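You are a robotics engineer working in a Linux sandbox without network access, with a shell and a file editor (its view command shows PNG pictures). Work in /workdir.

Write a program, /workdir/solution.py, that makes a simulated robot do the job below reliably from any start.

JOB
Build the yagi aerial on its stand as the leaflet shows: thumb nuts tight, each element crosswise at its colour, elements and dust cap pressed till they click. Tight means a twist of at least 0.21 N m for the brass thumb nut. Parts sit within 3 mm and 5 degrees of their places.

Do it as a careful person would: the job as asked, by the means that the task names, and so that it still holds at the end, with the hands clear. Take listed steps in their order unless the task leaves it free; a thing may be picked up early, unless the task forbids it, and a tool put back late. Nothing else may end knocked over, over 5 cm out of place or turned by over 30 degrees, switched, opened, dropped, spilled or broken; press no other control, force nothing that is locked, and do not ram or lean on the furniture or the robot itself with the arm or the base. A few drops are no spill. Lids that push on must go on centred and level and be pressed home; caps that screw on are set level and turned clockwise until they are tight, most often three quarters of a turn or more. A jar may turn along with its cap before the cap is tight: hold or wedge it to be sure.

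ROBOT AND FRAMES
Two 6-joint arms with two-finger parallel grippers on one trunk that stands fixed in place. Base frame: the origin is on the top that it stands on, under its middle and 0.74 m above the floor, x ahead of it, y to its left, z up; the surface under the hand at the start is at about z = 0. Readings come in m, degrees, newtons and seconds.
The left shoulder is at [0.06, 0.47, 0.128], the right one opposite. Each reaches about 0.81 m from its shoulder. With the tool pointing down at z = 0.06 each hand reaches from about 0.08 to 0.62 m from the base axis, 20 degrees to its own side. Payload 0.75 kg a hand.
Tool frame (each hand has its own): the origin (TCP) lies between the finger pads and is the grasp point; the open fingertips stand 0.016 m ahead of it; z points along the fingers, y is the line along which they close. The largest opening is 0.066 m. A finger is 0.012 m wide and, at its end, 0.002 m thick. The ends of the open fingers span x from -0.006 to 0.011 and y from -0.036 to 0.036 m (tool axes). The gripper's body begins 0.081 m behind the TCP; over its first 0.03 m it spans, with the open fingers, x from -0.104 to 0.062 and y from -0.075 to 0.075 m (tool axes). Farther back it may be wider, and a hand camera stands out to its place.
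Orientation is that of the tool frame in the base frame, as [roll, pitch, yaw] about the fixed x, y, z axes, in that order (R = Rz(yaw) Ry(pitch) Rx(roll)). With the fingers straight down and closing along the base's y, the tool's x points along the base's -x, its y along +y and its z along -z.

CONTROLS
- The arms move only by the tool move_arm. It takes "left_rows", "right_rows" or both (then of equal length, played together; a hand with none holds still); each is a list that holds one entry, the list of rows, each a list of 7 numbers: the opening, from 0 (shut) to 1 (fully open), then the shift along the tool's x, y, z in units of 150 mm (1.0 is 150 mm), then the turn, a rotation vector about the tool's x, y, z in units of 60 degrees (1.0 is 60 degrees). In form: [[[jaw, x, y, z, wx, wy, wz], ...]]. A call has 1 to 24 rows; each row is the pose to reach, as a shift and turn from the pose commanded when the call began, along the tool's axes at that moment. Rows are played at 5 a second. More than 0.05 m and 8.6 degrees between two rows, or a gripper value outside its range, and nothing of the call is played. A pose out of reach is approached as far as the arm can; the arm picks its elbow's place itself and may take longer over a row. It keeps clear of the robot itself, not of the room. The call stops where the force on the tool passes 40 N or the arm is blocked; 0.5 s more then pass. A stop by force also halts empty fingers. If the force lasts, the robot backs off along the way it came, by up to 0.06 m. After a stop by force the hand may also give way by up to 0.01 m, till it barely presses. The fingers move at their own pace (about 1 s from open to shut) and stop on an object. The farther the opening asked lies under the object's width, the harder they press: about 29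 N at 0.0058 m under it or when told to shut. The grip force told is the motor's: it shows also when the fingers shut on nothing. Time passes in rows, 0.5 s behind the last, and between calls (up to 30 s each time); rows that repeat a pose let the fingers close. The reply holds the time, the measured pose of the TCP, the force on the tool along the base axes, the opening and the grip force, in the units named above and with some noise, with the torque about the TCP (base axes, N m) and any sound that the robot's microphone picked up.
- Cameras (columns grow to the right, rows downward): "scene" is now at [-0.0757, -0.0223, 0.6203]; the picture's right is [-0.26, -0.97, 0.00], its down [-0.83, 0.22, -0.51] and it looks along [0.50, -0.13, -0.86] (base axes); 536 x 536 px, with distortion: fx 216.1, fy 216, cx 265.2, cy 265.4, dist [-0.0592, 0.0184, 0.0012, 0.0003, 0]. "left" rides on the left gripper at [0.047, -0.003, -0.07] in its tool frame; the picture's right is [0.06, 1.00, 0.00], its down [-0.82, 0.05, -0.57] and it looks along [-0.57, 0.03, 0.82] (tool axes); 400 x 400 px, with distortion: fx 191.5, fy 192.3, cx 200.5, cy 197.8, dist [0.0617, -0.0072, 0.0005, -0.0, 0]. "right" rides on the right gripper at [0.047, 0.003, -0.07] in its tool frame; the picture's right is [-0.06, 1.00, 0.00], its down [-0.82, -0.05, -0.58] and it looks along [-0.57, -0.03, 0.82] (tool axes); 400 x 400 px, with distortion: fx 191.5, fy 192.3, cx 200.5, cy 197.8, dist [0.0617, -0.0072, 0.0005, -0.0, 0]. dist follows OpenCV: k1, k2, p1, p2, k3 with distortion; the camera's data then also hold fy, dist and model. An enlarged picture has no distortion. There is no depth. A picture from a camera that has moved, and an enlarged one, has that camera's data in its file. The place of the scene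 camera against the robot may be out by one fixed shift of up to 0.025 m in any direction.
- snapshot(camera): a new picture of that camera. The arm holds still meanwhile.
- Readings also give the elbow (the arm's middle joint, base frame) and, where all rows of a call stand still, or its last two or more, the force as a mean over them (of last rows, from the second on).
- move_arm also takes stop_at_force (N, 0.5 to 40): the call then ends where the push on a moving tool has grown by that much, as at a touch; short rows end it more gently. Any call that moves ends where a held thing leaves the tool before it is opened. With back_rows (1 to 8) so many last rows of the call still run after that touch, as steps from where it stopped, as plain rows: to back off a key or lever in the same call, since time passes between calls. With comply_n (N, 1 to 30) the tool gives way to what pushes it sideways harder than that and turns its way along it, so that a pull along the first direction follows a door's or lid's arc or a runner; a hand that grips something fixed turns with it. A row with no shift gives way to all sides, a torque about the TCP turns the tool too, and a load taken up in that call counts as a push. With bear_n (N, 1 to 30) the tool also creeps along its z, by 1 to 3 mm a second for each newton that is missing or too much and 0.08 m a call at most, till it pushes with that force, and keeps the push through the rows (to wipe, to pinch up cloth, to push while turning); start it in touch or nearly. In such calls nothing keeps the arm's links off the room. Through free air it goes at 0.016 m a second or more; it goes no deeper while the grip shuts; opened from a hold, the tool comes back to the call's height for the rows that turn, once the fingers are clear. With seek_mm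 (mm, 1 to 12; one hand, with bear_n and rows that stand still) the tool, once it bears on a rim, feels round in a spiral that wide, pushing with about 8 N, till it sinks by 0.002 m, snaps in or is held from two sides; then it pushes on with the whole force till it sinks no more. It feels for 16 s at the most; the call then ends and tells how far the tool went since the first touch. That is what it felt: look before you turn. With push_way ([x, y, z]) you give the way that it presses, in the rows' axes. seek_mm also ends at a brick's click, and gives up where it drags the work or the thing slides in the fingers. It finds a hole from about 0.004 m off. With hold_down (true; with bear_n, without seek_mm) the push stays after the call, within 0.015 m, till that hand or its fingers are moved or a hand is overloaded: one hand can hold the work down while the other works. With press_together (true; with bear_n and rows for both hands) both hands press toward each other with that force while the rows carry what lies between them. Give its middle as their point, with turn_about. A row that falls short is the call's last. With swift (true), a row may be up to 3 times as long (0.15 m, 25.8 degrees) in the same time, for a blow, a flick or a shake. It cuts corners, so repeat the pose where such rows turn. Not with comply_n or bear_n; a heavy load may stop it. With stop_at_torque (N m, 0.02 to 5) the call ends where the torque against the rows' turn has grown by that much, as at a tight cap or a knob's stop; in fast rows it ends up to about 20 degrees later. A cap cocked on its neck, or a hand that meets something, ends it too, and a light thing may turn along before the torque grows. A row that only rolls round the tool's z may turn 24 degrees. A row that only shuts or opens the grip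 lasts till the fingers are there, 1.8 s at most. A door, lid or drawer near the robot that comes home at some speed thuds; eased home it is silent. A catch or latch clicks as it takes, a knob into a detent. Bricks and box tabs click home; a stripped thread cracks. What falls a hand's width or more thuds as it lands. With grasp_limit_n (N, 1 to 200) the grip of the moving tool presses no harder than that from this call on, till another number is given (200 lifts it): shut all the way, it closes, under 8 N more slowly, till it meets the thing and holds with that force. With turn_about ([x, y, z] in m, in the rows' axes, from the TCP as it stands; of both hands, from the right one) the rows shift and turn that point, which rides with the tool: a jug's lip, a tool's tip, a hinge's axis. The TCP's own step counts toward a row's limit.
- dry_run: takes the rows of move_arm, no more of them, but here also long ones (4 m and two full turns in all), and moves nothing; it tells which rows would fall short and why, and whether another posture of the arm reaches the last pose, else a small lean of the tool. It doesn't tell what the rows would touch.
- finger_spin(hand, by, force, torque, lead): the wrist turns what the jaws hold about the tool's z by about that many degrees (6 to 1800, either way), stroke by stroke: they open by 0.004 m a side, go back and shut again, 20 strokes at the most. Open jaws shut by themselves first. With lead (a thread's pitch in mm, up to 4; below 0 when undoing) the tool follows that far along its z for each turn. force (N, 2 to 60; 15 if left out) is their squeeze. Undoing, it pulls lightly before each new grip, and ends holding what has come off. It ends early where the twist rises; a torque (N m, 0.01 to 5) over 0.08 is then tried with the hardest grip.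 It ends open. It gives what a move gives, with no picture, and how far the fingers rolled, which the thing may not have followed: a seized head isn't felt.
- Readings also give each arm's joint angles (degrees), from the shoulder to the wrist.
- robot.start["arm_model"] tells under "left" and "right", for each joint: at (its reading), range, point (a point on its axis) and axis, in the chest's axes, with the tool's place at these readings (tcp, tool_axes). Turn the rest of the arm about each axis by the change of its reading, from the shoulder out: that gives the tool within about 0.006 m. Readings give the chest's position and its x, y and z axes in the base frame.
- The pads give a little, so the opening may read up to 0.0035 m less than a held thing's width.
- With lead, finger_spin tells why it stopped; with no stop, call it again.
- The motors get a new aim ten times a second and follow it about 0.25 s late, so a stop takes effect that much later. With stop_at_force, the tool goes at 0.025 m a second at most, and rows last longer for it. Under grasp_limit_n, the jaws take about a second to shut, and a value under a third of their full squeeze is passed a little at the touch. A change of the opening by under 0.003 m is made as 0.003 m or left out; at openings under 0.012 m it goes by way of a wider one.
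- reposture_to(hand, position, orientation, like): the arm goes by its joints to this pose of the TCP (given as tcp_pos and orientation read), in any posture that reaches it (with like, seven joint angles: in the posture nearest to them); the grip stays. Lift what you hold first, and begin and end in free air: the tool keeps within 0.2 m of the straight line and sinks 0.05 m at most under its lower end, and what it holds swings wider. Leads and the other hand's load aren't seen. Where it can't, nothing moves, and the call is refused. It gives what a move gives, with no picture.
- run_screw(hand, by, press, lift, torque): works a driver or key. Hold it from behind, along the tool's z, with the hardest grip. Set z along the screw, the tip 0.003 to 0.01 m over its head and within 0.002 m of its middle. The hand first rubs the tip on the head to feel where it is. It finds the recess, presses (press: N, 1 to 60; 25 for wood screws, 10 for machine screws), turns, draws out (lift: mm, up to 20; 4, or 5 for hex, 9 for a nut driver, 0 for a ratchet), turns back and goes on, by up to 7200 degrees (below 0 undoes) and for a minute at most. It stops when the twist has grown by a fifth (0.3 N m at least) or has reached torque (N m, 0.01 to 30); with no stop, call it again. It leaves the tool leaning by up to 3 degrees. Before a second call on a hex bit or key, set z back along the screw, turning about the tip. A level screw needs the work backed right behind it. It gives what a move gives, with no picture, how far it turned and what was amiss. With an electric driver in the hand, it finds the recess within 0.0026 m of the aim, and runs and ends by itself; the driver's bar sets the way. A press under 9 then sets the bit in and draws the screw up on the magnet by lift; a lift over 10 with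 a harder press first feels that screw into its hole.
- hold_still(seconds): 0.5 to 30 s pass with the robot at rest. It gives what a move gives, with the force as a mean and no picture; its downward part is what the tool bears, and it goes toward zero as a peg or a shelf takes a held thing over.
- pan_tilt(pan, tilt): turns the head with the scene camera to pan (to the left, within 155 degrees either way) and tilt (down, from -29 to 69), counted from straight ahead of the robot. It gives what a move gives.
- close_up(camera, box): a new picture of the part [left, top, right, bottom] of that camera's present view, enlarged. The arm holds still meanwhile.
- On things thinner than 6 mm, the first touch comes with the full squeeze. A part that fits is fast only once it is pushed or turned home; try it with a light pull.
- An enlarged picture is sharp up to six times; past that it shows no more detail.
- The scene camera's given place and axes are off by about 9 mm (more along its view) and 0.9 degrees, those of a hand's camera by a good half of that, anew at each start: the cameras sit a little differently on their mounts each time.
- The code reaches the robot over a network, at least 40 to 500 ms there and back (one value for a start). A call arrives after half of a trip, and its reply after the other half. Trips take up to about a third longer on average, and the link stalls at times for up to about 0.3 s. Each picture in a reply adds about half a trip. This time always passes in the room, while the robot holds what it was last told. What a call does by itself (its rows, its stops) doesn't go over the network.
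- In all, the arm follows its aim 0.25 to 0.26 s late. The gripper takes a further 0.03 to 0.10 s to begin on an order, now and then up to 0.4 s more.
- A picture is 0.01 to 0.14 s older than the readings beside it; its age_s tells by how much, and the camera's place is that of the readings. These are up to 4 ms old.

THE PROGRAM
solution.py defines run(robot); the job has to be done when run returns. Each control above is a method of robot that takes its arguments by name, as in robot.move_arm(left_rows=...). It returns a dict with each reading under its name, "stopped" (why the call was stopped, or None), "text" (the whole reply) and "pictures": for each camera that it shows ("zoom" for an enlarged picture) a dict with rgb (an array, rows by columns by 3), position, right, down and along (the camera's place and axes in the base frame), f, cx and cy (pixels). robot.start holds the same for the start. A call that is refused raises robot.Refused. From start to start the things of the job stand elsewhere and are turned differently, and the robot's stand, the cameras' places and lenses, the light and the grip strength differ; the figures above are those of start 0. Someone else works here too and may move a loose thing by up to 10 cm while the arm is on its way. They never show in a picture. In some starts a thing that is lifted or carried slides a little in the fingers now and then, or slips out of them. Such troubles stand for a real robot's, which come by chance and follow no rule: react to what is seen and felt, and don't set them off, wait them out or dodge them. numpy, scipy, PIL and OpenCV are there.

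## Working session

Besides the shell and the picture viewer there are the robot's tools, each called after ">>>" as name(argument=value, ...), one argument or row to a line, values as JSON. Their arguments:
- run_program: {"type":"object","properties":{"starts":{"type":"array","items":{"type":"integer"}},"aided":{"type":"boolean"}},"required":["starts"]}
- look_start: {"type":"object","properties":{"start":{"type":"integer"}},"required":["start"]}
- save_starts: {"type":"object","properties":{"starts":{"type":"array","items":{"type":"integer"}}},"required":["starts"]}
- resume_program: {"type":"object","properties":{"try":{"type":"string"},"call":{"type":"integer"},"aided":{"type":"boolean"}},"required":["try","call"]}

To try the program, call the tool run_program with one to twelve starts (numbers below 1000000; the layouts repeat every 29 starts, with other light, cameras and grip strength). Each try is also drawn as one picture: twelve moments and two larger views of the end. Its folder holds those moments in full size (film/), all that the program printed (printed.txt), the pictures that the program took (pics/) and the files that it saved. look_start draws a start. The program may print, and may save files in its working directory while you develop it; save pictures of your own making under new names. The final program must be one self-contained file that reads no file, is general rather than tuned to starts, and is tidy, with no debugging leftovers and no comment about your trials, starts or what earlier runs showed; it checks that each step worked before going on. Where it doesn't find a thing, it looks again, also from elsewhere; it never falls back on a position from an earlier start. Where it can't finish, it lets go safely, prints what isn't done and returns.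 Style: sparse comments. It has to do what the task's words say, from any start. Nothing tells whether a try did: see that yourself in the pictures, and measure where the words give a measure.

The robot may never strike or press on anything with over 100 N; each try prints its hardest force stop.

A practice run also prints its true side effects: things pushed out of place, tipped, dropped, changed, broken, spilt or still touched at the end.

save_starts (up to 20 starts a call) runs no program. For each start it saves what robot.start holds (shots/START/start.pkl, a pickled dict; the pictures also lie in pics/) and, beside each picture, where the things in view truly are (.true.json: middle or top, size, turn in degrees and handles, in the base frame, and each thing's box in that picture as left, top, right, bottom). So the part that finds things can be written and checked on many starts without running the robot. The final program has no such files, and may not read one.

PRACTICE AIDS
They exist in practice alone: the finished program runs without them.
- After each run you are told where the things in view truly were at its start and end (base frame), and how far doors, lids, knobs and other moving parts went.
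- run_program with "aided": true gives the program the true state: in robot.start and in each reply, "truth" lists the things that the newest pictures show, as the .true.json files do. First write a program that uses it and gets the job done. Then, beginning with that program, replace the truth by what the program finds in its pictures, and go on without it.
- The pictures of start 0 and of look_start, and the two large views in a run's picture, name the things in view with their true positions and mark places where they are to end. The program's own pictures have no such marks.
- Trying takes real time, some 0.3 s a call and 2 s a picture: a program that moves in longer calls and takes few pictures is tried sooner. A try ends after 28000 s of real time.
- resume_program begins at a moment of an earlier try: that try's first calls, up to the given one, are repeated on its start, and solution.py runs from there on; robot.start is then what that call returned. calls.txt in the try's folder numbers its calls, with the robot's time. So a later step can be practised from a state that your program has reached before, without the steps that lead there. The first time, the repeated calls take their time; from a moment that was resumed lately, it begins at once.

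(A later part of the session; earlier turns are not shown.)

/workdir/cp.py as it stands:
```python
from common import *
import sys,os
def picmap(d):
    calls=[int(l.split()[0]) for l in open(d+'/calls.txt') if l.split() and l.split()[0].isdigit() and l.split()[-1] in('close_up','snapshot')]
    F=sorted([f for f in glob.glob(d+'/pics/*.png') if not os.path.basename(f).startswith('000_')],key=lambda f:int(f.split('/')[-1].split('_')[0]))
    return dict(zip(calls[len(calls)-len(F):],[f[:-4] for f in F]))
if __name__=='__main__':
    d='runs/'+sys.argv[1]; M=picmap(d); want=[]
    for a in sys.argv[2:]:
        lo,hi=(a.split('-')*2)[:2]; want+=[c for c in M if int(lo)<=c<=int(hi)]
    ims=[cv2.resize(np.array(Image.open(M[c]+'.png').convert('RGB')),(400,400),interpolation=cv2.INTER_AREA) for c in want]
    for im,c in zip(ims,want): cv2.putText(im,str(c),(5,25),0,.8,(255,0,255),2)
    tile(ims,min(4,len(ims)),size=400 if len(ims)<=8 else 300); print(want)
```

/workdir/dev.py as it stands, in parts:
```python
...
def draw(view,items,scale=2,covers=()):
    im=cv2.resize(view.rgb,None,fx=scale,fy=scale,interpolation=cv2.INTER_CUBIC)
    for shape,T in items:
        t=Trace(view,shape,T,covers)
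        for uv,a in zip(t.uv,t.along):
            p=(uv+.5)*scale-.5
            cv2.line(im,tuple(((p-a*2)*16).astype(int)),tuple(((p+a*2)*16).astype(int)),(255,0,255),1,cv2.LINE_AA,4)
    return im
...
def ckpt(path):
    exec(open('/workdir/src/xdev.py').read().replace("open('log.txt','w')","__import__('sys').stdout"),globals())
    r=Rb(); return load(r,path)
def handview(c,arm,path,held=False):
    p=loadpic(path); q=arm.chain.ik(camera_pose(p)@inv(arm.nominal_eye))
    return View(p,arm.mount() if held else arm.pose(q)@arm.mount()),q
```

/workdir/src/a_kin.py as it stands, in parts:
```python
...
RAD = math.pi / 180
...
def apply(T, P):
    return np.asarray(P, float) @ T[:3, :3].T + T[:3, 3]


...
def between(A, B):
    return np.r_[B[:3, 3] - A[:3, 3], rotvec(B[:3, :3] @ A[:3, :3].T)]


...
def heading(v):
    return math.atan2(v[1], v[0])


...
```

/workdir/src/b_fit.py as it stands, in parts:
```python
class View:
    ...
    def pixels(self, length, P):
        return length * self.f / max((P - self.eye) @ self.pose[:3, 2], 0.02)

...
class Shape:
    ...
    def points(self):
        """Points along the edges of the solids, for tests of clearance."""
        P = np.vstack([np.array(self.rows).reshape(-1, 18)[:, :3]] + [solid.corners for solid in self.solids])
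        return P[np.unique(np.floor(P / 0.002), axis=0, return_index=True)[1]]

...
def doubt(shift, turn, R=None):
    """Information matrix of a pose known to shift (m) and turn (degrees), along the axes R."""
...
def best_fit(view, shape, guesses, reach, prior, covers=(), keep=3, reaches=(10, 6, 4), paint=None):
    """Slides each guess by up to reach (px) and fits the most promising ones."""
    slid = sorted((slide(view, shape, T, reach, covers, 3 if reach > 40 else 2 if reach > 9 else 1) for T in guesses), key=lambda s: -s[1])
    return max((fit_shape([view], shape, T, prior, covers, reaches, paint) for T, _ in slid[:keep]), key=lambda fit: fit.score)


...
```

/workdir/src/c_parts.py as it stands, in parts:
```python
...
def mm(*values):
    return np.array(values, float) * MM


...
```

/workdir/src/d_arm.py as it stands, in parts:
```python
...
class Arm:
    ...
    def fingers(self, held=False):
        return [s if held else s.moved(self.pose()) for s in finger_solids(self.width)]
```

View /workdir/v/a.png

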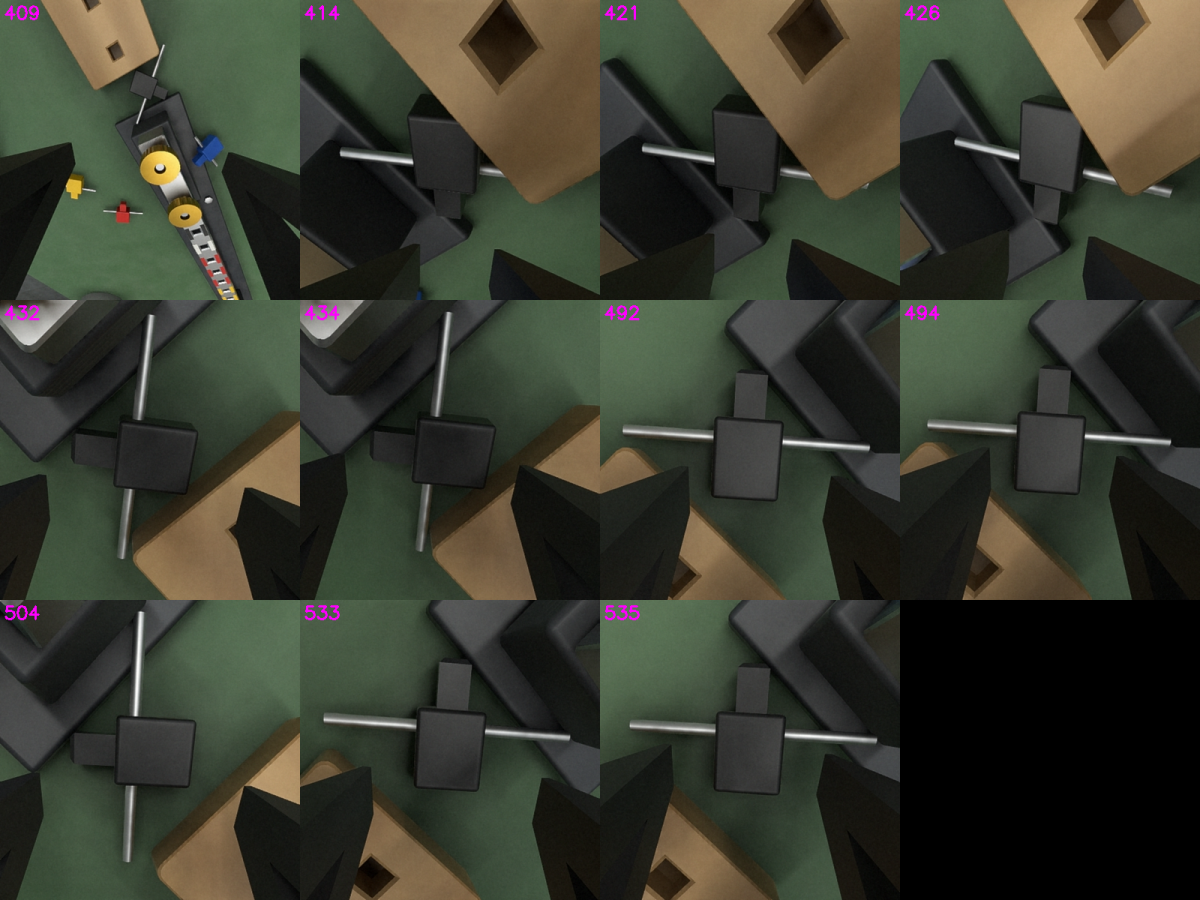

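```bash
cd /workdir; cat src/e_see.py | sed -n 1,255p; cat > t.py <<'E'
from dev import *
from cp import picmap
c=ckpt('runs/051_start45/ck_s6.pkl'); arm=c.arms[0]
pm=picmap('runs/051_start45')
for t in c.furniture: print(t.T[:3,3]*1e3,heading(t.T[:,0])/RAD,t.shape.points.min(0)*1e3,t.shape.points.max(0)*1e3)
ims=[]
for n in (409,414,432,492):
    v,q=handview(c,arm,pm[n]); arm.q=q
    ims.append(draw(v,[(t.shape,t.T) for t in c.furniture]+[(c.stand.shape,c.stand.T)],1.5))
cv2.imwrite('v/a.png',np.vstack([np.hstack(ims[:2]),np.hstack(ims[2:])])[...,::-1])
E
python3 t.py
```

```text
SHAPES = dict(black=element_shape(66), white=dipole_shape(), red=element_shape(54), yellow=element_shape(51),
              blue=element_shape(48), nut=nut_shape(), cap=cap_shape(), boom=boom_shape(), stand=stand_shape())
COLOUR = dict(nut='yellow', cap='orange')
PAINT = dict(COLOUR, white='dipole')
STOCK = dict(black=1, white=1, red=3, yellow=4, blue=4, nut=2, cap=1)
BENCH = (0.0, 0.66, 0.75)


def rests(kind):
    """The pitches at which a part can lie: first as it should, then a quarter turn further each."""
    return np.array([0, 1, 2] if kind in COLOUR else [1] if kind == 'white' else [1, 2]) * math.pi / 2


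def underside(kind, turns):
    return ry(-rests(kind)[turns]) @ -EZ


def tumbled(kind, T):
    """By how many quarter turns a part lies wrong."""
    return min(range(len(rests(kind))), key=lambda turns: T[2, :3] @ underside(kind, turns))


def lowest(shape, T):
    return (shape.points @ T[2, :3]).min() + T[2, 3]


@functools.lru_cache(None)
def props(kind):
    """The rolls at which an element can stand on edge, on the end of its rod."""
    hull = ConvexHull(SHAPES[kind].points[:, 1:])
    return [math.atan2(-y, -z) for ends, (y, z, _) in zip(hull.points[hull.simplices], hull.equations)
            if y > 0.3 and np.linalg.norm(ends[0] - ends[1]) > 0.012 and kind in ORDER]


def on_edge(kind, T):
    return kind in ORDER and abs(T[2, 0]) < 0.4 and (T[2, 2] > -0.94 or kind == 'white')


def resting(kind, p, yaw, turns=0, roll=None):
    """A part lying on the level of p, the middle of its body over p."""
    T = frame(p, rz(yaw) @ (rx(roll) if roll else ry(rests(kind)[turns]))) @ frame(-SHAPES[kind].solids[0].corners.mean(0))
    return shifted(T, EZ * (p[2] - lowest(SHAPES[kind], T)))


class Plan:
    """Masks of several views, laid on one level and seen from above."""

    def __init__(self, views, names, level, centre, size, step, hidden=()):
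        self.centre, self.step, self.half, self.level = np.array(centre), step, round(size / step / 2), level
        n = (np.arange(2 * self.half + 1) - self.half) * step
        P = np.dstack([*np.meshgrid(centre[0] + n, centre[1] + n), np.full((len(n),) * 2, level)])
        self.layers = np.zeros(P.shape[:2] + (len(names),), np.float32)
        free = (P[..., 0] > BENCH[0]) & (P[..., 0] < BENCH[1] + 0.1) & (abs(P[..., 1]) < BENCH[2])
        for view in views:
            uv = view.project(P)
            fresh = free & view.inside(uv)
            masks = np.dstack([view.paint[name] for name in names]) * ~view.shadow(hidden, 2)[..., None]
            self.layers[fresh] = view.sample(uv, masks).reshape(self.layers.shape)[fresh]
            free &= ~fresh

    def sweep(self, score, angles, count=1, apart=0.03):
        """The flat poses at which score(band) peaks; band gives a layer's mean over a rectangle (mm) of that pose."""
        found, size = [], self.layers.shape[:2]
        for angle in angles:
            turned = cv2.warpAffine(self.layers, cv2.getRotationMatrix2D((self.half, self.half), angle, 1), size).reshape(self.layers.shape)

            def band(layer, x0, x1, y0, y1):
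                box = [max(1, round(v * MM / self.step)) | 1 for v in (x1 - x0, y1 - y0)]
                shift = [-round(v * MM / self.step / 2) for v in (y0 + y1, x0 + x1)]
                return np.roll(cv2.blur(np.ascontiguousarray(turned[..., layer]), box), shift, (0, 1))
            scores = score(band)
            for _ in range(count):
                _, value, _, at = cv2.minMaxLoc(scores)
                cv2.circle(scores, at, round(apart / self.step), -9, -1)
                R = rz(angle * RAD)
                found.append((value, frame([*(self.centre + R[:2, :2] @ (np.array(at) - self.half) * self.step), self.level], R)))
        kept = []
        for value, T in sorted(found, key=lambda f: -f[0]):
            if all(np.linalg.norm(T[:2, 3] - U[:2, 3]) > apart for _, U in kept):
                kept.append((value, T))
        return kept[:count]

    def patches(self, layer, least):
        """The outlines of the layer's patches of at least this area."""
        mask = cv2.morphologyEx((self.layers[..., layer] > 0.5).astype(np.uint8), cv2.MORPH_OPEN, np.ones((3, 3)))
        outlines = cv2.findContours(mask, cv2.RETR_EXTERNAL, cv2.CHAIN_APPROX_NONE)[0]
        return [((c[:, 0] - self.half) * self.step + self.centre).astype(np.float32)
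                for c in outlines if cv2.contourArea(c) * self.step ** 2 > least]


def fit_long(views, shape, guesses, prior, reach=14):
    """Fits a long part that may reach over several views."""
    middle = np.mean(shape.solids[0].corners, 0)
    view = min(views, key=lambda v: np.linalg.norm(v.project(apply(guesses[0], middle)) - v.w / 2))
    fit = best_fit(view, shape, guesses, reach, prior, reaches=(8, 5, 3))
    return fit_shape(views, shape, fit.T, prior, reaches=(5, 3))


def find_stand(views, hidden):
    plan = Plan(views, ['dark'], 0.008, (0.3, 0), 1.5, 0.003, hidden)
    value, T = plan.sweep(lambda band: band(0, -255, 255, -33, 33) - 0.4 * (band(0, -255, 255, 45, 60) + band(0, -255, 255, -60, -45)),
                          np.arange(0, 180, 1.5))[0]
    if value < 0.4:
        return None
    eye = views[0].eye
    guesses = [frame(eye + (T[:3, 3] - eye) * (1 + rise / eye[2]), T[:3, :3] @ rz(turn)) @ frame(mm(-228, 0, -8))
               for turn in (0, math.pi) for rise in np.arange(-0.045, 0.046, 0.009)]
    fit = fit_long(views, SHAPES['stand'], guesses, doubt(0.03, (0.8, 0.8, 3)), 20)
    return fit.T if fit.score > 0.35 else None


def marks_match(views, T):
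    """How well the coloured marks of a boom at T, and the bare metal beside them, show in the views."""
    spots = np.array([[x, y, 0] for x in np.r_[SOCKETS, 0.49] for y in (-0.0085, 0.0085)])
    hits = []
    for view in views:
        uv = view.project(apply(T, spots))
        for colour in ('red', 'yellow', 'blue'):
            wanted = np.repeat([kind == colour for kind in ORDER + [None]], 2)
            hits.append((view.sample(uv, view.paint[colour]) * np.where(wanted, 1, -1))[view.inside(uv)].sum())
    return sum(hits)


def find_boom(views, hidden):
    plan = Plan(views, ['red', 'yellow', 'blue'], 0.02, (0.3, 0), 1.5, 0.003, hidden)

    def score(band):
        runs = [band(0, -80, 0, -12, 12), band(1, 10, 120, -12, 12), band(2, 130, 240, -12, 12)]
        return sum(runs) + 2 * np.minimum.reduce(runs)
    value, T = plan.sweep(score, np.arange(0, 360, 2))[0]
    if value < 0.5:
        return None
    fits = [fit_long(views, SHAPES['boom'], [T @ frame(mm(x, 0, 0), rz(a * RAD)) @ frame(mm(-230, 0, 0)) for a in (-1.5, 0, 1.5)],
                     doubt((0.02, 0.02, 0.004), (1, 1, 3)), 10) for x in (-20, 0, 20)]
    return max(fits, key=lambda fit: fit.score + 0.02 * marks_match(views, fit.T)).T


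def find_furniture(views, hidden):
    """The leaflet, the cartons and the wooden blocks, as (shape, pose)."""
    found = []
    plan = Plan(views, ['white'], 0.0, (0.3, 0), 1.5, 0.003, hidden)
    for outline in plan.patches(0, 0.012):
        hull = cv2.approxPolyDP(cv2.convexHull(outline), 0.008, True)[:, 0].astype(float)
        sides = [pair for pair in zip(hull, np.roll(hull, 1, 0)) if np.linalg.norm(pair[0] - pair[1]) > 0.2]
        a, b = sorted(min(sides or [hull[:2]], key=lambda pair: pair[0][0] + pair[1][0]), key=lambda p: p[1])
        shape, half = Shape(0), max(np.linalg.norm(b - a), 0.42) / 2 + 0.004
        shape.solids = [Solid([[x, y, z] for x, z in ((-0.004, 0), (0.2, 0), (0.08, 0.27), (0.11, 0.27)) for y in (-half, half)])]
        found.append((shape, frame([*(a + b) / 2, 0], rz(heading(b - a) - math.pi / 2))))
    plan = Plan(views, ['wood'], 0.015, (0.3, 0), 1.36, 0.002, hidden)
    for outline in plan.patches(0, 0.004):
        centre, size, angle = cv2.minAreaRect(outline)
        T = frame([*centre, 0], rz((angle + (90 if size[0] < size[1] else 0)) * RAD))
        if outline[:, 0].max() > BENCH[1] + 0.08:
            shape = Shape(0)
            shape.solids = [block([outline[:, 0].min() + 0.005, outline[:, 1].min(), 0], [0.9, outline[:, 1].max(), 0.11])]
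            found.append((shape, np.eye(4)))
        else:
            shapes = [box_shape(length, 0.06, 0.02) for length in (0.192, 0.224)]
            fit, shape = max(((fit_long(views, s, [T], doubt((0.01, 0.01, 0.003), (1, 1, 3))), s) for s in shapes), key=lambda f: f[0].score)
            found.append((shape, frame([*fit.T[:2, 3], 0], rz(heading(fit.T[:, 0])))))
    return found


def blobs(view, hidden):
    """Patches of the parts' colours that are about a part's size, as (colour, place)."""
    found, free = [], ~view.shadow(hidden, 2)
    for colour, least in (('white', 200), ('red', 70), ('yellow', 110), ('blue', 70), ('orange', 70)):
        mask = (view.paint[colour] * free).astype(np.uint8)
        thin = view.pixels(0.009 if colour == 'white' else 0.004, view.on_level((view.w / 2, view.h / 2), 0))
        mask = cv2.morphologyEx(mask, cv2.MORPH_OPEN, np.ones((int(np.clip(thin, 2, 25)),) * 2))
        count, labels, stats, centres = cv2.connectedComponentsWithStats(mask)
        for k in range(1, count):
            p = view.on_level(centres[k], 0.01)
            unit_area = view.pixels(MM, p) ** 2 / max(unit(p - view.eye) @ view.pose[:3, 2], 0.3)
            area = stats[k, 4] / unit_area
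            if view.ray(centres[k])[2] < -0.2 and BENCH[0] < p[0] < BENCH[1] and abs(p[1]) < BENCH[2] and least < area < 2600:
                spots = np.argwhere(labels == k)[:, ::-1].astype(np.float32)
                pieces = 2 if area > (1300 if colour == 'yellow' else 900) else 1
                split = cv2.kmeans(spots, pieces, None, (cv2.TERM_CRITERIA_MAX_ITER, 10, 0), 2, cv2.KMEANS_PP_CENTERS)[2]
                found += [(colour, view.on_level(uv, 0.01)) for uv in split]
    return found


def dark_spots(views, centre, size, hidden):
    """Places that look like a dark body between two bright rods."""
    plan = Plan(views, ['black', 'wire'], 0.008, centre, size, 0.0015, hidden)

    def score(band):
        body = band(0, -6, 6, -6, 6)
        rods = [np.minimum(band(1, -2, 2, a, a + 18) * 2.5, 1) for a in (13, -31)]
        return body * (1.2 + 0.5 * (rods[0] + rods[1]) + 0.5 * np.minimum(*rods)) - band(0, -27, 27, -27, 27)
    return [T[:3, 3] for value, T in plan.sweep(score, np.arange(0, 180, 10), 4) if value > 0.8]


def painted(view, kind, T, covers=()):
    """The share of a part's body that shows its colour."""
    P = apply(T, SHAPES[kind].solids[0].corners)
    P = np.vstack([P.mean(0) + (P - P.mean(0)) * k for k in (0.5, 0.75)])
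    for solid in covers:
        P = P[~solid.hides(view.eye, P, 0.001)]
    uv = view.project(P)
    uv = uv[view.inside(uv)]
    return float(view.sample(uv, view.paint[COLOUR.get(kind, kind)]).mean()) if len(uv) else 0.0


def rods_show(view, T, covers):
    """How much of the black element's rod stands out brightly, on its better side."""
    shares = []
    for side in (-1, 1):
        P = apply(T, [mm(0, side * y, 4.8) for y in np.arange(13, 31, 1.5)])
        uv = view.project(P)
        normal = unit(uv[-1] - uv[0])[::-1] * [1, -1] * max(view.pixels(0.003, P[0]), 2.5)
        middle = np.max([view.sample(uv + k * normal).min(1) for k in (-0.3, 0, 0.3)], 0)
        beside = np.maximum(*(view.sample(uv + k * normal).min(1) for k in (-1.2, 1.2)))
        hidden = np.any([solid.hides(view.eye, P) for solid in covers] + [~view.inside(uv)], 0)
        shares.append(np.mean((middle > beside * 1.15 + 6) & ~hidden))
    return max(shares)


def recognise(view, colour, place, covers, floor, slack=0.005):
    """The kind and the pose of the part that shows as a patch at place; floor(p) is the height of the ground there."""
    uv, reach = view.project(place), view.pixels(slack, place)
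    scale = view.pixels(MM, place)
    reaches = tuple(int(np.clip(k * scale, low, 14)) for k, low in ((3.5, 4), (2, 3), (1.2, 3)))

    def match(kind, turns, roll=None):
        shape, paint = SHAPES[kind], view.paint[PAINT.get(kind, kind)]
        middle = frame(shape.solids[0].corners.mean(0))
        height = (resting(kind, np.zeros(3), 0, turns, roll) @ middle)[2, 3]
        p = view.on_level(uv, floor(place) + height) - height * EZ
        if kind in COLOUR and turns != 1:
            guesses, prior = [resting(kind, p, 0, turns)], doubt((0.01, 0.01, 0.003), 2)
        else:
            guesses = [resting(kind, p, a, turns, roll) @ frame(mm(0, 0, 0 if turns else 2)) for a in np.arange(24) * 15 * RAD]
            prior = doubt((0.01, 0.01, 0.004), (2, 2, 20) if turns else (9, 9, 20))
        fit = best_fit(view, shape, guesses, reach, prior, covers, 4, reaches, paint)
        if fit.score < 0.62 and scale > 1.5 and kind in ORDER and not turns:
            guesses = [fit.T @ middle @ frame(R=rx(turn) @ rot(np.array([0, a, b]) * RAD)) @ inv(middle)
                       for turn in (0, math.pi) for a in (-22, 0, 22) for b in (-22, 0, 22)]
            fit = max(fit, best_fit(view, shape, guesses, reach, prior, covers, 4, reaches, paint), key=lambda f: f.score)
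        fit.score *= 0.5 + 0.5 * min(1, painted(view, kind, fit.T, covers) / 0.7)
        if kind == 'black':
            fit.score *= min(1, 0.4 + rods_show(view, fit.T, covers))
        fit.shown = fit.count / max(1, len(shape.seen(apply(inv(fit.T), view.eye))[0]))
        return fit.score + (0, -0.05, 0.06)[turns] - (turns > 0 and fit.score < 0.6), kind, fit
    kinds = [kind for kind in STOCK if COLOUR.get(kind, kind) == colour]
    results = [match(kind, 0) for kind in kinds]
    score, best, _ = max(results, key=lambda r: r[0])
    if scale > 1.2:
        results += [match(kind, turns) for kind in kinds for turns in range(1, len(rests(kind))) if score < 0.7 or kind == best and kind in COLOUR]
        if max(r[0] for r in results) < 0.62:
            results += [match(kind, 1, roll) for kind in kinds for roll in props(kind)]
    return max(results, key=lambda r: r[0])[1:]
[564.68  54.11   0.74] -3.363730768502691 [  -4. -214.    0.] [200. 214. 270.]
[-18.59  13.14   0.59] 0.3408975104806135 [649. 516.   0.] [900. 680. 110.]
[296.13 491.96   0.91] 90.07525598600353 [-96. -30.   0.] [96. 30. 20.]
[ 294.61 -294.6     0.5 ] 88.25441882348197 [-112.  -30.    0.] [112.  30.  20.]
[-18.59  13.14   0.59] 0.3408975104806135 [ 643. -616.    0.] [ 900. -354.  110.]Traceback (most recent call last):
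  File "/workdir/t.py", line 9, in <module>
    ims.append(draw(v,[(t.shape,t.T) for t in c.furniture]+[(c.stand.shape,c.stand.T)],1.5))
               ~~~~^^^^^^^^^^^^^^^^^^^^^^^^^^^^^^^^^^^^^^^^^^^^^^^^^^^^^^^^^^^^^^^^^^^^^^^^
  File "/workdir/dev.py", line 7, in draw
    t=Trace(view,shape,T,covers)
  File "<string>", line 203, in __init__
  File "<string>", line 180, in seen
  File "<string>", line 180, in <genexpr>
IndexError: too many indices for array: array is 1-dimensional, but 2 were indexed
```

View /workdir/v/a.png

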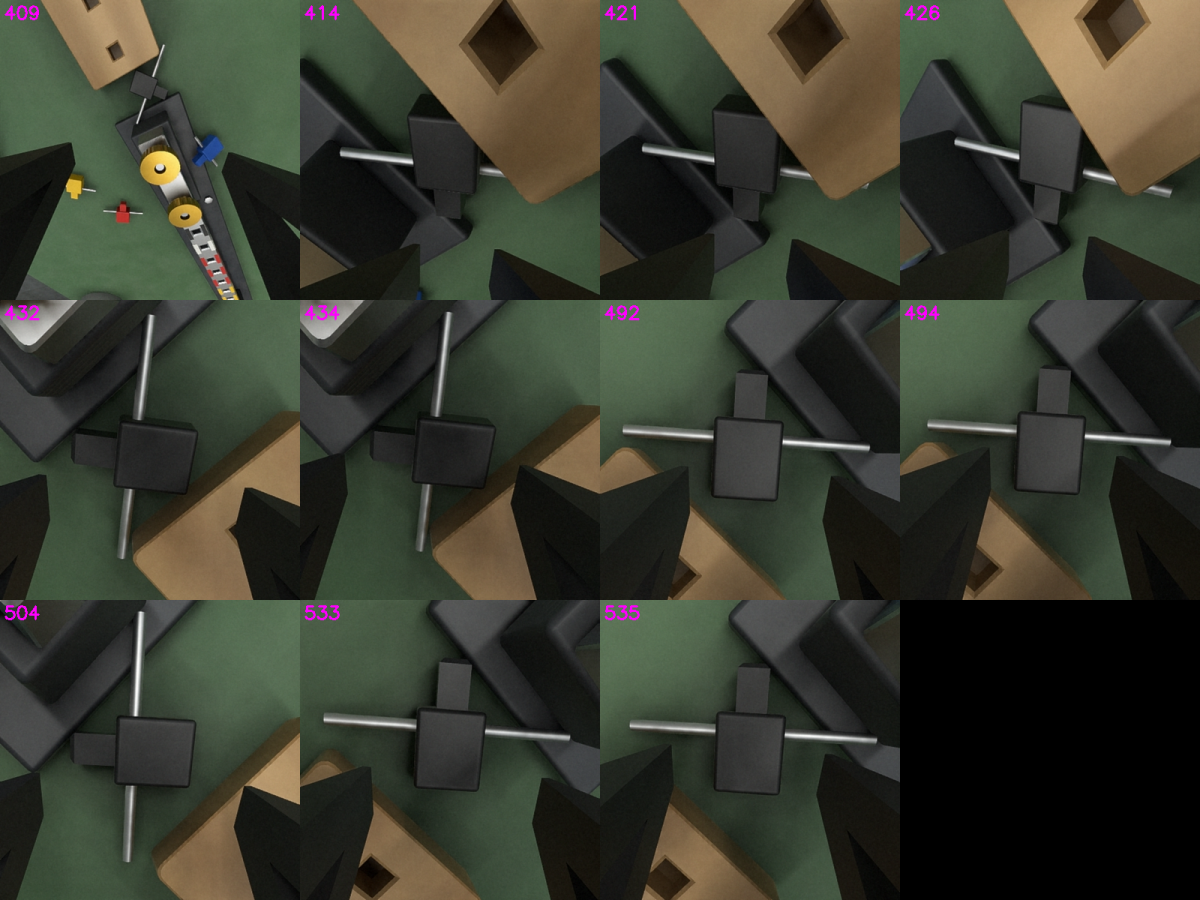

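```bash
cd /workdir; cat > t.py <<'E'
from dev import *
from cp import picmap
c=ckpt('runs/051_start45/ck_s6.pkl'); arm=c.arms[0]
pm=picmap('runs/051_start45')
ims=[]
b=c.furniture[2]
for n in (409,414,432,492):
    v,q=handview(c,arm,pm[n]); arm.q=q
    f=best_fit(v,b.shape,[b.T],v.pixels(0.006,mm(300,390,20)),doubt((0.005,0.005,0.001),(0.3,0.3,2)),arm.fingers(),1,(9,6,4,3))
    print(n,f.score,f.count,between(b.T,f.T)*[1e3,1e3,1e3,57,57,57],(apply(f.T,mm(-96,0,0))-apply(b.T,mm(-96,0,0)))*1e3)
    ims.append(draw(v,[(b.shape,b.T),(c.stand.shape,c.stand.T)],1.5))
cv2.imwrite('v/a.png',np.vstack([np.hstack(ims[:2]),np.hstack(ims[2:])])[...,::-1])
E
python3 t.py; sed -n '/^class Trace/,$p' src/b_fit.py
```

```text
409 0.8461338328305725 30 [-1.41 -6.42  2.61  0.01 -0.   -0.26] [-1.84 -6.42  2.59]
414 0.7169265978868298 14 [-1.36 -4.11  6.16  0.   -0.01 -0.41] [-2.05 -4.11  6.16]
432 0.6387875665406699 34 [-1.25 -6.65 -1.34 -0.    0.02  0.14] [-1.02 -6.65 -1.33]
492 0.6425826988432851 13 [-1.31 -3.35  0.67 -0.    0.    0.04] [-1.25 -3.35  0.67]
class Trace:
    """The edges of a shape as one view should show them."""

    def __init__(self, view, shape, T, covers=()):
        P, tangent, out, weight, index = shape.seen(apply(inv(T), view.eye))
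        W = apply(T, P)
        keep = np.flatnonzero(view.inside(view.project(W)) & ((W - view.eye) @ view.pose[:3, 2] > 0.015))
        for solid in covers:
            keep = keep[~solid.hides(view.eye, W[keep], 0.0008)]
        self.view, self.P, self.weight, self.index = view, P[keep], weight[keep], index[keep]
        W, out = W[keep], out[keep] @ T[:3, :3].T
        self.uv = view.project(W)
        d = view.project(W + 1e-4 * tangent[keep] @ T[:3, :3].T) - self.uv
        self.along = d / (np.linalg.norm(d, axis=1)[:, None] + 1e-12)
        self.normal = self.along[:, ::-1] * [1, -1]
        self.outline = out.any(1)
        flip = ((view.project(W + 1e-4 * out) - self.uv) * self.normal).sum(1) < 0
        self.normal[flip] *= -1
        dark = shape.table[self.index, 12:15] @ T[:3, :3].T
        self.dark = np.sign(((view.project(W + 1e-4 * dark) - self.uv) * self.normal).sum(1)) * dark.any(1)

    def search(self, reach, paint=None):
        """Keeps the three strongest steps of colour across each edge."""
        s = np.arange(-reach - 2, reach + 3.0)
        line = self.uv[:, None] + s[None, :, None] * self.normal[:, None]
        profile = sum(self.view.sample(line + k * self.along[:, None]) for k in (-1.5, 0, 1.5)) / 3
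        step = np.linalg.norm(profile[:, 2:] - profile[:, :-2], axis=2)
        a, b, c = step[:, :-2], step[:, 1:-1], step[:, 2:]
        power = np.where((b > a) & (b >= c) & (b > 3), b / (b + 14), 0)
        power *= (0.3 + 0.7 * b / (b.max(1, keepdims=True) + 1e-6))
        if self.dark.any():
            grey = np.log(profile.mean(2) + 12)
            fall = (grey[:, :-4] - grey[:, 4:]) * self.dark[:, None]
            power *= np.where(self.dark[:, None] != 0, np.clip(fall / (fall.max(1, keepdims=True) + 0.1), 0, 1) ** 2 * 1.2, 1)
        if paint is not None:
            drop = self.view.sample(line - 2.5 * self.normal[:, None], paint) - self.view.sample(line + 2.5 * self.normal[:, None], paint)
            power *= np.where(self.outline[:, None], 1 + 0.9 * drop[:, 2:-2], 1)
        place = s[2:-2] + 0.5 * (a - c) / np.minimum(a - 2 * b + c, -1e-6)
        best = np.argsort(-power, axis=1)[:, :3]
        self.power = np.take_along_axis(power, best, 1)
        self.found = np.where(self.power > 0, np.take_along_axis(place, best, 1), 0) + (self.uv * self.normal).sum(1)[:, None]

    def misses(self, T, spread):
        """Weighted distances (px) to the matched steps, and their slope with the pose."""
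        view, W = self.view, apply(T, self.P)
        Q = (W - view.eye) @ view.pose[:3, :3]
        n = Q[:, :2] / Q[:, 2:]
        d = self.found - ((view.c + view.f * n) * self.normal).sum(1)[:, None]
        w = self.power * np.exp(-0.5 * (d / spread) ** 2)
        total = w.sum(1)
        miss = (w * d).sum(1) / (total + 1e-9)
        g = (np.c_[self.normal, -(n * self.normal).sum(1)] * (view.f / Q[:, 2:])) @ view.pose[:3, :3].T
        return miss, total / (total + 0.15) * self.weight, np.c_[g, np.cross(W - T[:3, 3], g)]


class Fit:
    def __init__(self, T, info, score, count):
        self.T, self.info, self.score, self.count = T, info, score, count


def doubt(shift, turn, R=None):
    """Information matrix of a pose known to shift (m) and turn (degrees), along the axes R."""
    info = np.diag(np.r_[np.broadcast_to(shift, 3), np.broadcast_to(turn, 3) * RAD] ** -2.0)
    if R is not None:
        B = np.kron(np.eye(2), R)
        info = B @ info @ B.T
    return info


def about(info, origin, point):
    """The same information, for turns about another point."""
    A = np.eye(6)
    A[:3, 3:] = np.cross(np.eye(3), point - origin)
    return A.T @ info @ A


def fit_shape(views, shape, T, prior, covers=(), reaches=(12, 7, 4), paint=None, anchor=None):
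    """Moves the shape until its edges lie on those of the pictures."""
    anchor = T if anchor is None else anchor
    for reach in reaches:
        traces = [t for t in (Trace(v, shape, T, covers) for v in views) if len(t.P) > 3]
        if not traces:
            return Fit(T, np.zeros((6, 6)), 0.0, 0)
        for t in traces:
            t.search(reach, paint)
        for spread in (0.55 * reach, 0.4 * reach, 0.3 * reach, 0.25 * reach):
            miss, w, J = (np.concatenate(x) for x in zip(*(t.misses(T, spread) for t in traces)))
            scaled = w / (4 * max(spread, 1.0) ** 2)
            info = (J * scaled[:, None]).T @ J
            T = nudged(T, np.linalg.solve(info + prior, J.T @ (scaled * miss) + prior @ between(T, anchor)))
    return Fit(T, info, w.sum() / sum(t.weight.sum() for t in traces), len(w))


def slide(view, shape, T, reach, covers=(), stride=2):
    """Shifts the shape across the view to where most of its edges meet steps of colour."""
    t = Trace(view, shape, T, covers)
    if len(t.P) < 8:
        return T, 0.0
    pick = np.linspace(0, len(t.P) - 1, min(len(t.P), 200)).astype(int)
    reach = int(min(max(reach, stride), 148)) // stride * stride
    tensor, votes = view.tensor(stride), 0
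    for (u, v), (a, b), w in zip(t.uv[pick].round().astype(int) + 150 - reach, t.normal[pick], t.weight[pick]):
        patch = tensor[v:v + 2 * reach + 1:stride, u:u + 2 * reach + 1:stride]
        votes = votes + patch @ np.array([w * (a * a - 0.3), 2 * w * a * b, w * (b * b - 0.3)], np.float32)
    v, u = np.unravel_index(np.argmax(votes), votes.shape)
    depth = np.median((apply(T, t.P) - view.eye) @ view.pose[:3, 2])
    step = (np.array([u, v]) * stride - reach) * depth / view.f
    return shifted(T, view.pose[:3, :2] @ step), votes[v, u] / t.weight[pick].sum()


def best_fit(view, shape, guesses, reach, prior, covers=(), keep=3, reaches=(10, 6, 4), paint=None):
    """Slides each guess by up to reach (px) and fits the most promising ones."""
    slid = sorted((slide(view, shape, T, reach, covers, 3 if reach > 40 else 2 if reach > 9 else 1) for T in guesses), key=lambda s: -s[1])
    return max((fit_shape([view], shape, T, prior, covers, reaches, paint) for T, _ in slid[:keep]), key=lambda fit: fit.score)


def prism(centre, radius, low, high, sides=12):
    angles = (np.arange(sides) + 0.5) * 2 * math.pi / sides
    return Solid([[centre[0] + radius * math.cos(a), centre[1] + radius * math.sin(a), z] for a in angles for z in (low, high)])
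```

View /workdir/v/a.png

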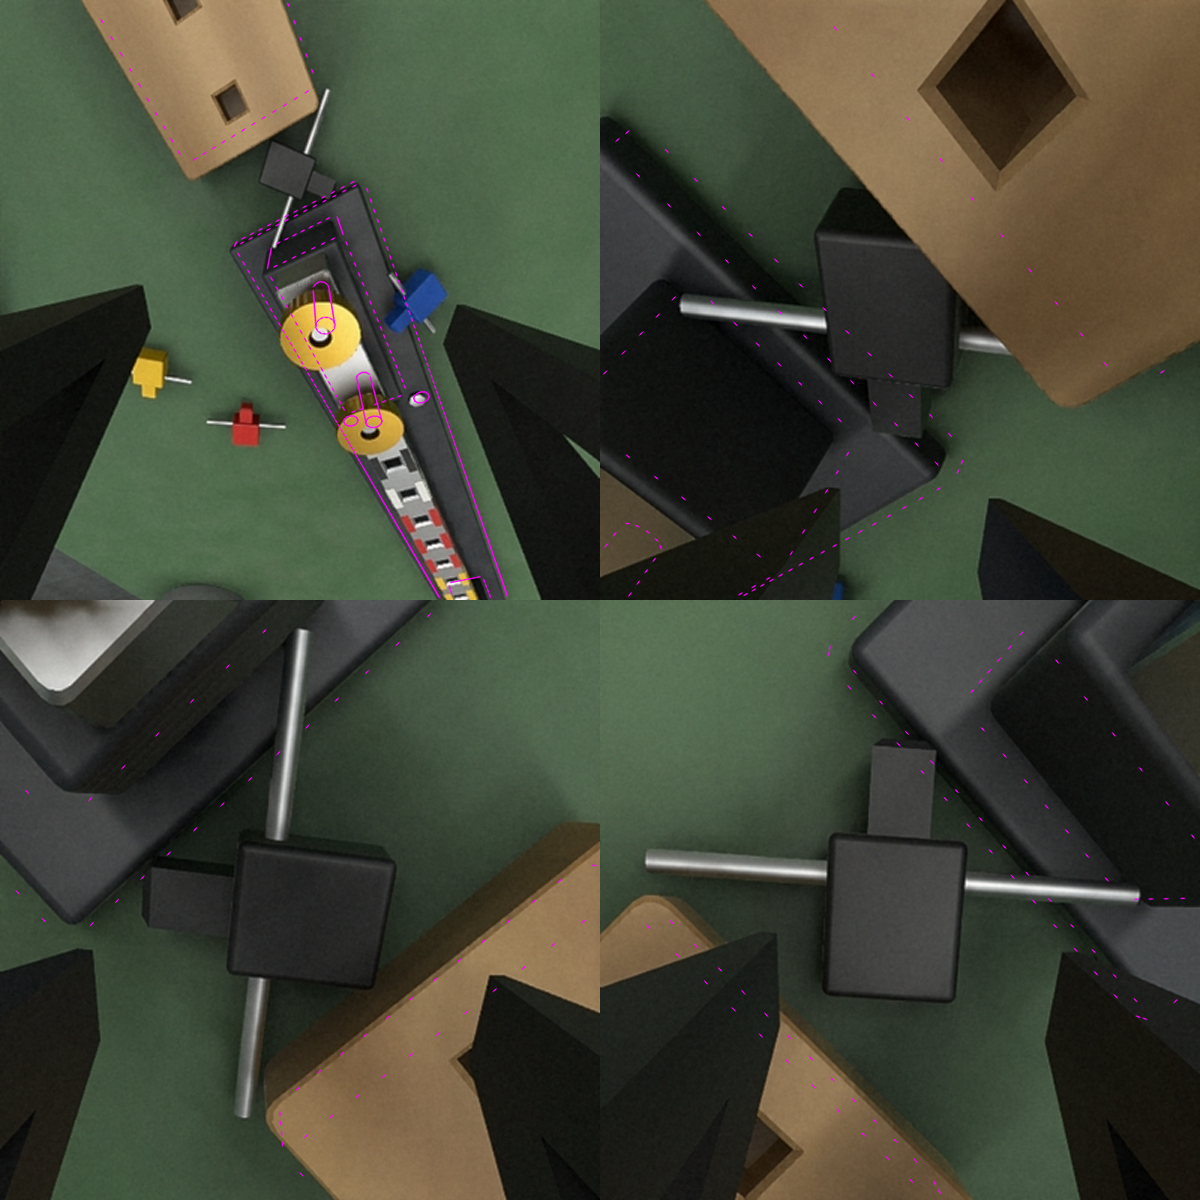

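```bash
cd /workdir; ls runs/051_start31 | head -50; head -5 runs/051_start31/calls.txt; sed -n 1135,1147p runs/051_start31/calls.txt; cat runs/051_start31/printed.txt | tail; sed -n '1,/^class Trace/p' src/b_fit.py; cat ed.py build.sh; python3 -c "import pyflakes" 
```

```text
calls.txt
ck_fail.pkl
ck_s0.pkl
ck_s1.pkl
ck_s10.pkl
ck_s11.pkl
ck_s12.pkl
ck_s13.pkl
ck_s14.pkl
ck_s15.pkl
ck_s16.pkl
ck_s17.pkl
ck_s18.pkl
ck_s19.pkl
ck_s2.pkl
ck_s3.pkl
ck_s4.pkl
ck_s5.pkl
ck_s6.pkl
ck_s7.pkl
ck_s8.pkl
ck_s9.pkl
film
film.png
log.txt
pics
printed.txt
snap_0176_above.png
solution.py
1 0.8 s reposture_to
2 2.2 s move_arm
3 3.1 s reposture_to
4 4.4 s move_arm
5 9.7 s move_arm
1135 1733.1 s close_up
1136 1733.4 s close_up
1137 1735.2 s move_arm
1138 1736.5 s move_arm
1139 1737.6 s move_arm
1140 1738.9 s move_arm
1141 1740.6 s move_arm
1142 1741.9 s move_arm
1143 1743.5 s move_arm
1144 1747.6 s move_arm
1145 1747.8 s close_up
1146 1749.2 s move_arm
1147 1750.2 s move_arm
FAILED 20 the cap does not go on


class View:
    """An undistorted picture with the camera's pose in some frame."""

    def __init__(self, pic, pose):
        self.rgb, self.pose = pic['rgb'], pose
        self.f, self.c = float(pic['f']), np.array([pic['cx'], pic['cy']], float)
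        self.h, self.w = self.rgb.shape[:2]
        self.soft = cv2.GaussianBlur(self.rgb.astype(np.float32), (0, 0), 0.9)
        self.tensors = {}

    @property
    def eye(self):
        return self.pose[:3, 3]

    def project(self, P):
        Q = (np.asarray(P, float) - self.eye) @ self.pose[:3, :3]
        return self.c + self.f * Q[..., :2] / np.maximum(Q[..., 2:], 1e-3)

    def ray(self, uv):
        n = (np.asarray(uv, float) - self.c) / self.f
        return np.concatenate([n, np.ones_like(n[..., :1])], -1) @ self.pose[:3, :3].T

    def on_level(self, uv, z):
        d = self.ray(uv)
        return self.eye + d * ((z - self.eye[2]) / d[..., 2:])

    def inside(self, uv, rim=2):
        return (uv[..., 0] > rim) & (uv[..., 1] > rim) & (uv[..., 0] < self.w - 1 - rim) & (uv[..., 1] < self.h - 1 - rim)

    def sample(self, uv, image=None):
        uv = np.asarray(uv, np.float32)
        flat = uv.reshape(len(uv), -1, 2)
        image = self.soft if image is None else image
        got = cv2.remap(image, flat[..., 0], flat[..., 1], cv2.INTER_LINEAR, borderMode=cv2.BORDER_REPLICATE)
        return got.reshape(uv.shape[:-1] + image.shape[2:])

    def tensor(self, stride):
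        if stride not in self.tensors:
            soft = cv2.GaussianBlur(self.soft, (0, 0), 0.8 * stride)
            gx, gy = cv2.Sobel(soft, -1, 1, 0), cv2.Sobel(soft, -1, 0, 1)
            t = np.dstack([(gx * gx).sum(2), (gx * gy).sum(2), (gy * gy).sum(2)])
            self.tensors[stride] = np.pad(t / (t[..., :1] + t[..., 2:] + (40.0 / stride) ** 2), ((150, 150), (150, 150), (0, 0)))
        return self.tensors[stride]

    def pixels(self, length, P):
        return length * self.f / max((P - self.eye) @ self.pose[:3, 2], 0.02)

    def shadow(self, solids, grow=0):
        """The pixels that these solids cover."""
        mask = np.zeros((self.h, self.w), np.uint8)
        for solid in solids:
            depth = (solid.corners - self.eye) @ self.pose[:3, 2] - 0.005
            front, back, a, b = solid.corners[depth > 0], solid.corners[depth <= 0], depth[depth > 0], depth[depth <= 0]
            cuts = front[:, None] + (back[None] - front[:, None]) * (a[:, None] / (a[:, None] - b[None]))[..., None]
            if len(front):
                uv = self.project(np.vstack([front, cuts.reshape(-1, 3)]))
                cv2.fillConvexPoly(mask, cv2.convexHull(np.clip(uv, -30000, 30000).round().astype(np.int32)), 1)
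        return cv2.dilate(mask, np.ones((2 * grow + 1,) * 2)) > 0

    def paint(self):
        """A mask for each colour on the bench."""
        hue, sat, value = cv2.split(cv2.cvtColor(self.soft / 255, cv2.COLOR_RGB2HSV))
        mat = (hue > 85) & (hue < 165) & (sat > 0.14) & (sat < 0.5) & (value > 0.15)
        value = value / (np.median(value[mat]) if mat.mean() > 0.05 else 0.45)
        least = self.soft.min(2)
        ridge = cv2.morphologyEx(least, cv2.MORPH_TOPHAT, np.ones((7, 7))) / (least + 30)
        masks = dict(mat=mat, red=((hue < 11) | (hue > 340)) & (sat > 0.45) & (value > 0.4),
                     orange=(hue >= 11) & (hue < 29) & (sat > 0.53) & (value > 0.5),
                     yellow=(hue > 36) & (hue < 66) & (sat > np.where(value > 1.3, 0.55, 0.66)) & (value > 0.3),
                     blue=(hue > 205) & (hue < 240) & (sat > 0.45) & (value > 0.5),
                     wood=(hue > 22) & (hue < 44) & (sat > 0.25) & (sat < 0.6) & (value > 0.5),
                     white=(sat < 0.2) & (value > 1.25), dark=(sat < 0.33) & (value < 0.95) & ~mat,
                     black=(sat < 0.33) & (value < 0.72) & ~mat, wire=np.clip(ridge * 5 - 0.25, 0, 1) * (sat < 0.3))
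        masks['yellow'] = masks['yellow'] | (hue > 42) & (hue < 66) & (sat > 0.25) & (value > 1.6)
        masks['dipole'] = masks['white'] | (hue > 30) & (hue < 70) & (sat > 0.5)
        return {name: mask.astype(np.float32) for name, mask in masks.items()}


def camera_pose(pic):
    U, _, V = np.linalg.svd(np.c_[pic['right'], pic['down'], pic['along']])
    return frame(pic['position'], U @ V)


class Solid:
    """A convex body."""

    def __init__(self, corners):
        self.corners = np.asarray(corners, float)
        self.planes = np.unique(ConvexHull(self.corners).equations.round(7), axis=0)

    def moved(self, T):
        s = copy.copy(self)
        s.corners = apply(T, self.corners)
        n = self.planes[:, :3] @ T[:3, :3].T
        s.planes = np.c_[n, self.planes[:, 3] - n @ T[:3, 3]]
        return s

    def distance(self, P):
        return (P @ self.planes[:, :3].T + self.planes[:, 3]).max(-1)

    def hides(self, eye, P, grow=-0.0003):
        a = self.planes[:, :3] @ eye + self.planes[:, 3] - grow
        b = P @ self.planes[:, :3].T + self.planes[:, 3] - grow
        t = a / np.where(np.abs(a - b) < 1e-12, 1e-12, a - b)
        enter = np.where((a > 0) & (b <= 0), t, 0).max(1)
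        leave = np.where((a <= 0) & (b > 0), t, 1).min(1)
        return (enter < leave) & ~((a > 0) & (b > 0)).any(1)


def block(lo, hi):
    return Solid([[x, y, z] for x in (lo[0], hi[0]) for y in (lo[1], hi[1]) for z in (lo[2], hi[2])])


def across(axis):
    u = unit(np.cross(axis, EX if abs(axis[0]) < 0.9 else EY))
    return u, np.cross(axis, u)


class Shape:
    """Edge samples and convex bodies of a rigid part, in its own frame."""

    def __init__(self, step):
        self.step, self.rows, self.solids, self.table = step, [], [], None

    def edge(self, a, b, n1, n2, r=0.0, side=0, weight=1.0, count=None, dark=(0, 0, 0)):
        a, b = np.array(a, float), np.array(b, float)
        count = count or max(2, round(np.linalg.norm(b - a) / self.step))
        for t in (np.arange(count) + 0.75) / (count + 0.5):
            self.rows.append([*(a + t * (b - a)), *unit(b - a), *n1, *n2, *dark, r, side, weight])

    def box(self, lo, hi, r=0.0, top=True, bottom=True, weight=1.0):
        self.solids.append(block(lo, hi))
        ends = np.array([np.add(lo, r), np.subtract(hi, r)])
        axes = np.eye(3)
        for k in range(3):
            i, j = (k + 1) % 3, (k + 2) % 3
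            for si in (0, 1):
                for sj in (0, 1):
                    level = si if i == 2 else sj if j == 2 else None
                    if (level == 1 and not top) or (level == 0 and not bottom):
                        continue
                    a, b = ends[0].copy(), ends[1].copy()
                    a[i] = b[i] = ends[si, i]
                    a[j] = b[j] = ends[sj, j]
                    self.edge(a, b, axes[i] * (2 * si - 1), axes[j] * (2 * sj - 1), r, weight=weight)

    def ring(self, centre, axis, radius, lean=0.0, count=16, weight=1.0, dark=False):
        """The rim of a face that looks along axis; lean is the slope of the wall beside it (radius < 0: a hole)."""
        u, v = across(axis)
        for a in np.arange(count) * 2 * math.pi / count:
            out = u * math.cos(a) + v * math.sin(a)
            wall = unit(out * np.sign(radius) + lean * np.asarray(axis))
            self.rows.append([*(centre + out * abs(radius)), *np.cross(axis, out), *axis, *wall, *(-out * dark), 0, 0, weight])

    def rod(self, a, b, r, ends=(True, True), count=8, weight=1.0):
        a, b = np.array(a, float), np.array(b, float)
        axis = unit(b - a)
        for side in (-1, 1):
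            self.edge(a, b, axis, axis, r, side, weight)
        for p, n, shown in ((a, -axis, ends[0]), (b, axis, ends[1])):
            if shown:
                self.ring(p, n, r, count=count, weight=weight)
        u, v = across(axis)
        rim = [r * (u * math.cos(t) + v * math.sin(t)) for t in np.arange(10) * math.pi / 5]
        self.solids.append(Solid([p + d for p in (a, b) for d in rim]))

    def points(self):
        """Points along the edges of the solids, for tests of clearance."""
        P = np.vstack([np.array(self.rows).reshape(-1, 18)[:, :3]] + [solid.corners for solid in self.solids])
        return P[np.unique(np.floor(P / 0.002), axis=0, return_index=True)[1]]

    def seen(self, eye):
        """Points, tangents, outward normals (zero off the outline) and weights of the edges seen from eye."""
        if self.table is None:
            self.table = np.array(self.rows)
        P, tangent, n1, n2 = (self.table[:, k:k + 3] for k in (0, 3, 6, 9))
        r, side, weight = self.table[:, 15:].T
        v = eye - P
        v /= np.linalg.norm(v, axis=1)[:, None]
        f1, f2 = (n1 * v).sum(1), (n2 * v).sum(1)
        outline = ((f1 > 0.1) != (f2 > 0.1)) | (side != 0)
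        out = np.cross(tangent, v)
        facing = np.linalg.norm(out, axis=1)
        out /= facing[:, None] + 1e-9
        mid = n1 + n2
        mid /= np.linalg.norm(mid, axis=1)[:, None] + 1e-9
        out *= np.where(side != 0, side, np.sign((out * mid).sum(1)))[:, None]
        P = P + r[:, None] * np.where(outline[:, None], out, mid)
        keep = np.flatnonzero(((f1 > 0.1) | (f2 > 0.1) | (side != 0)) & (facing > 0.25))
        for solid in self.solids:
            keep = keep[~solid.hides(eye, P[keep], -0.0005)]
        return P[keep], tangent[keep], (out * outline[:, None])[keep], weight[keep], keep


class Trace:
def sub(f,a,b,n=1):
    f='/workdir/src/'+f; s=open(f).read(); assert s.count(a)>=1,(f,a); open(f,'w').write(s.replace(a,b) if n==0 else s.replace(a,b,n))
def cut(f,a,b,new):
    """replace from marker a up to (not including) marker b; b=None: to the end"""
    f='/workdir/src/'+f; s=open(f).read(); i=s.index(a); j=len(s) if b is None else s.index(b,i+1); open(f,'w').write(s[:i]+new+s[j:])
#!/bin/bash
cd /workdir; cat src/[a-m]_*.py src/xdev.py src/$1.py > solution.py; python3 -m py_compile solution.pyTraceback (most recent call last):
  File "<string>", line 1, in <module>
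    import pyflakes
ModuleNotFoundError: No module named 'pyflakes'
```

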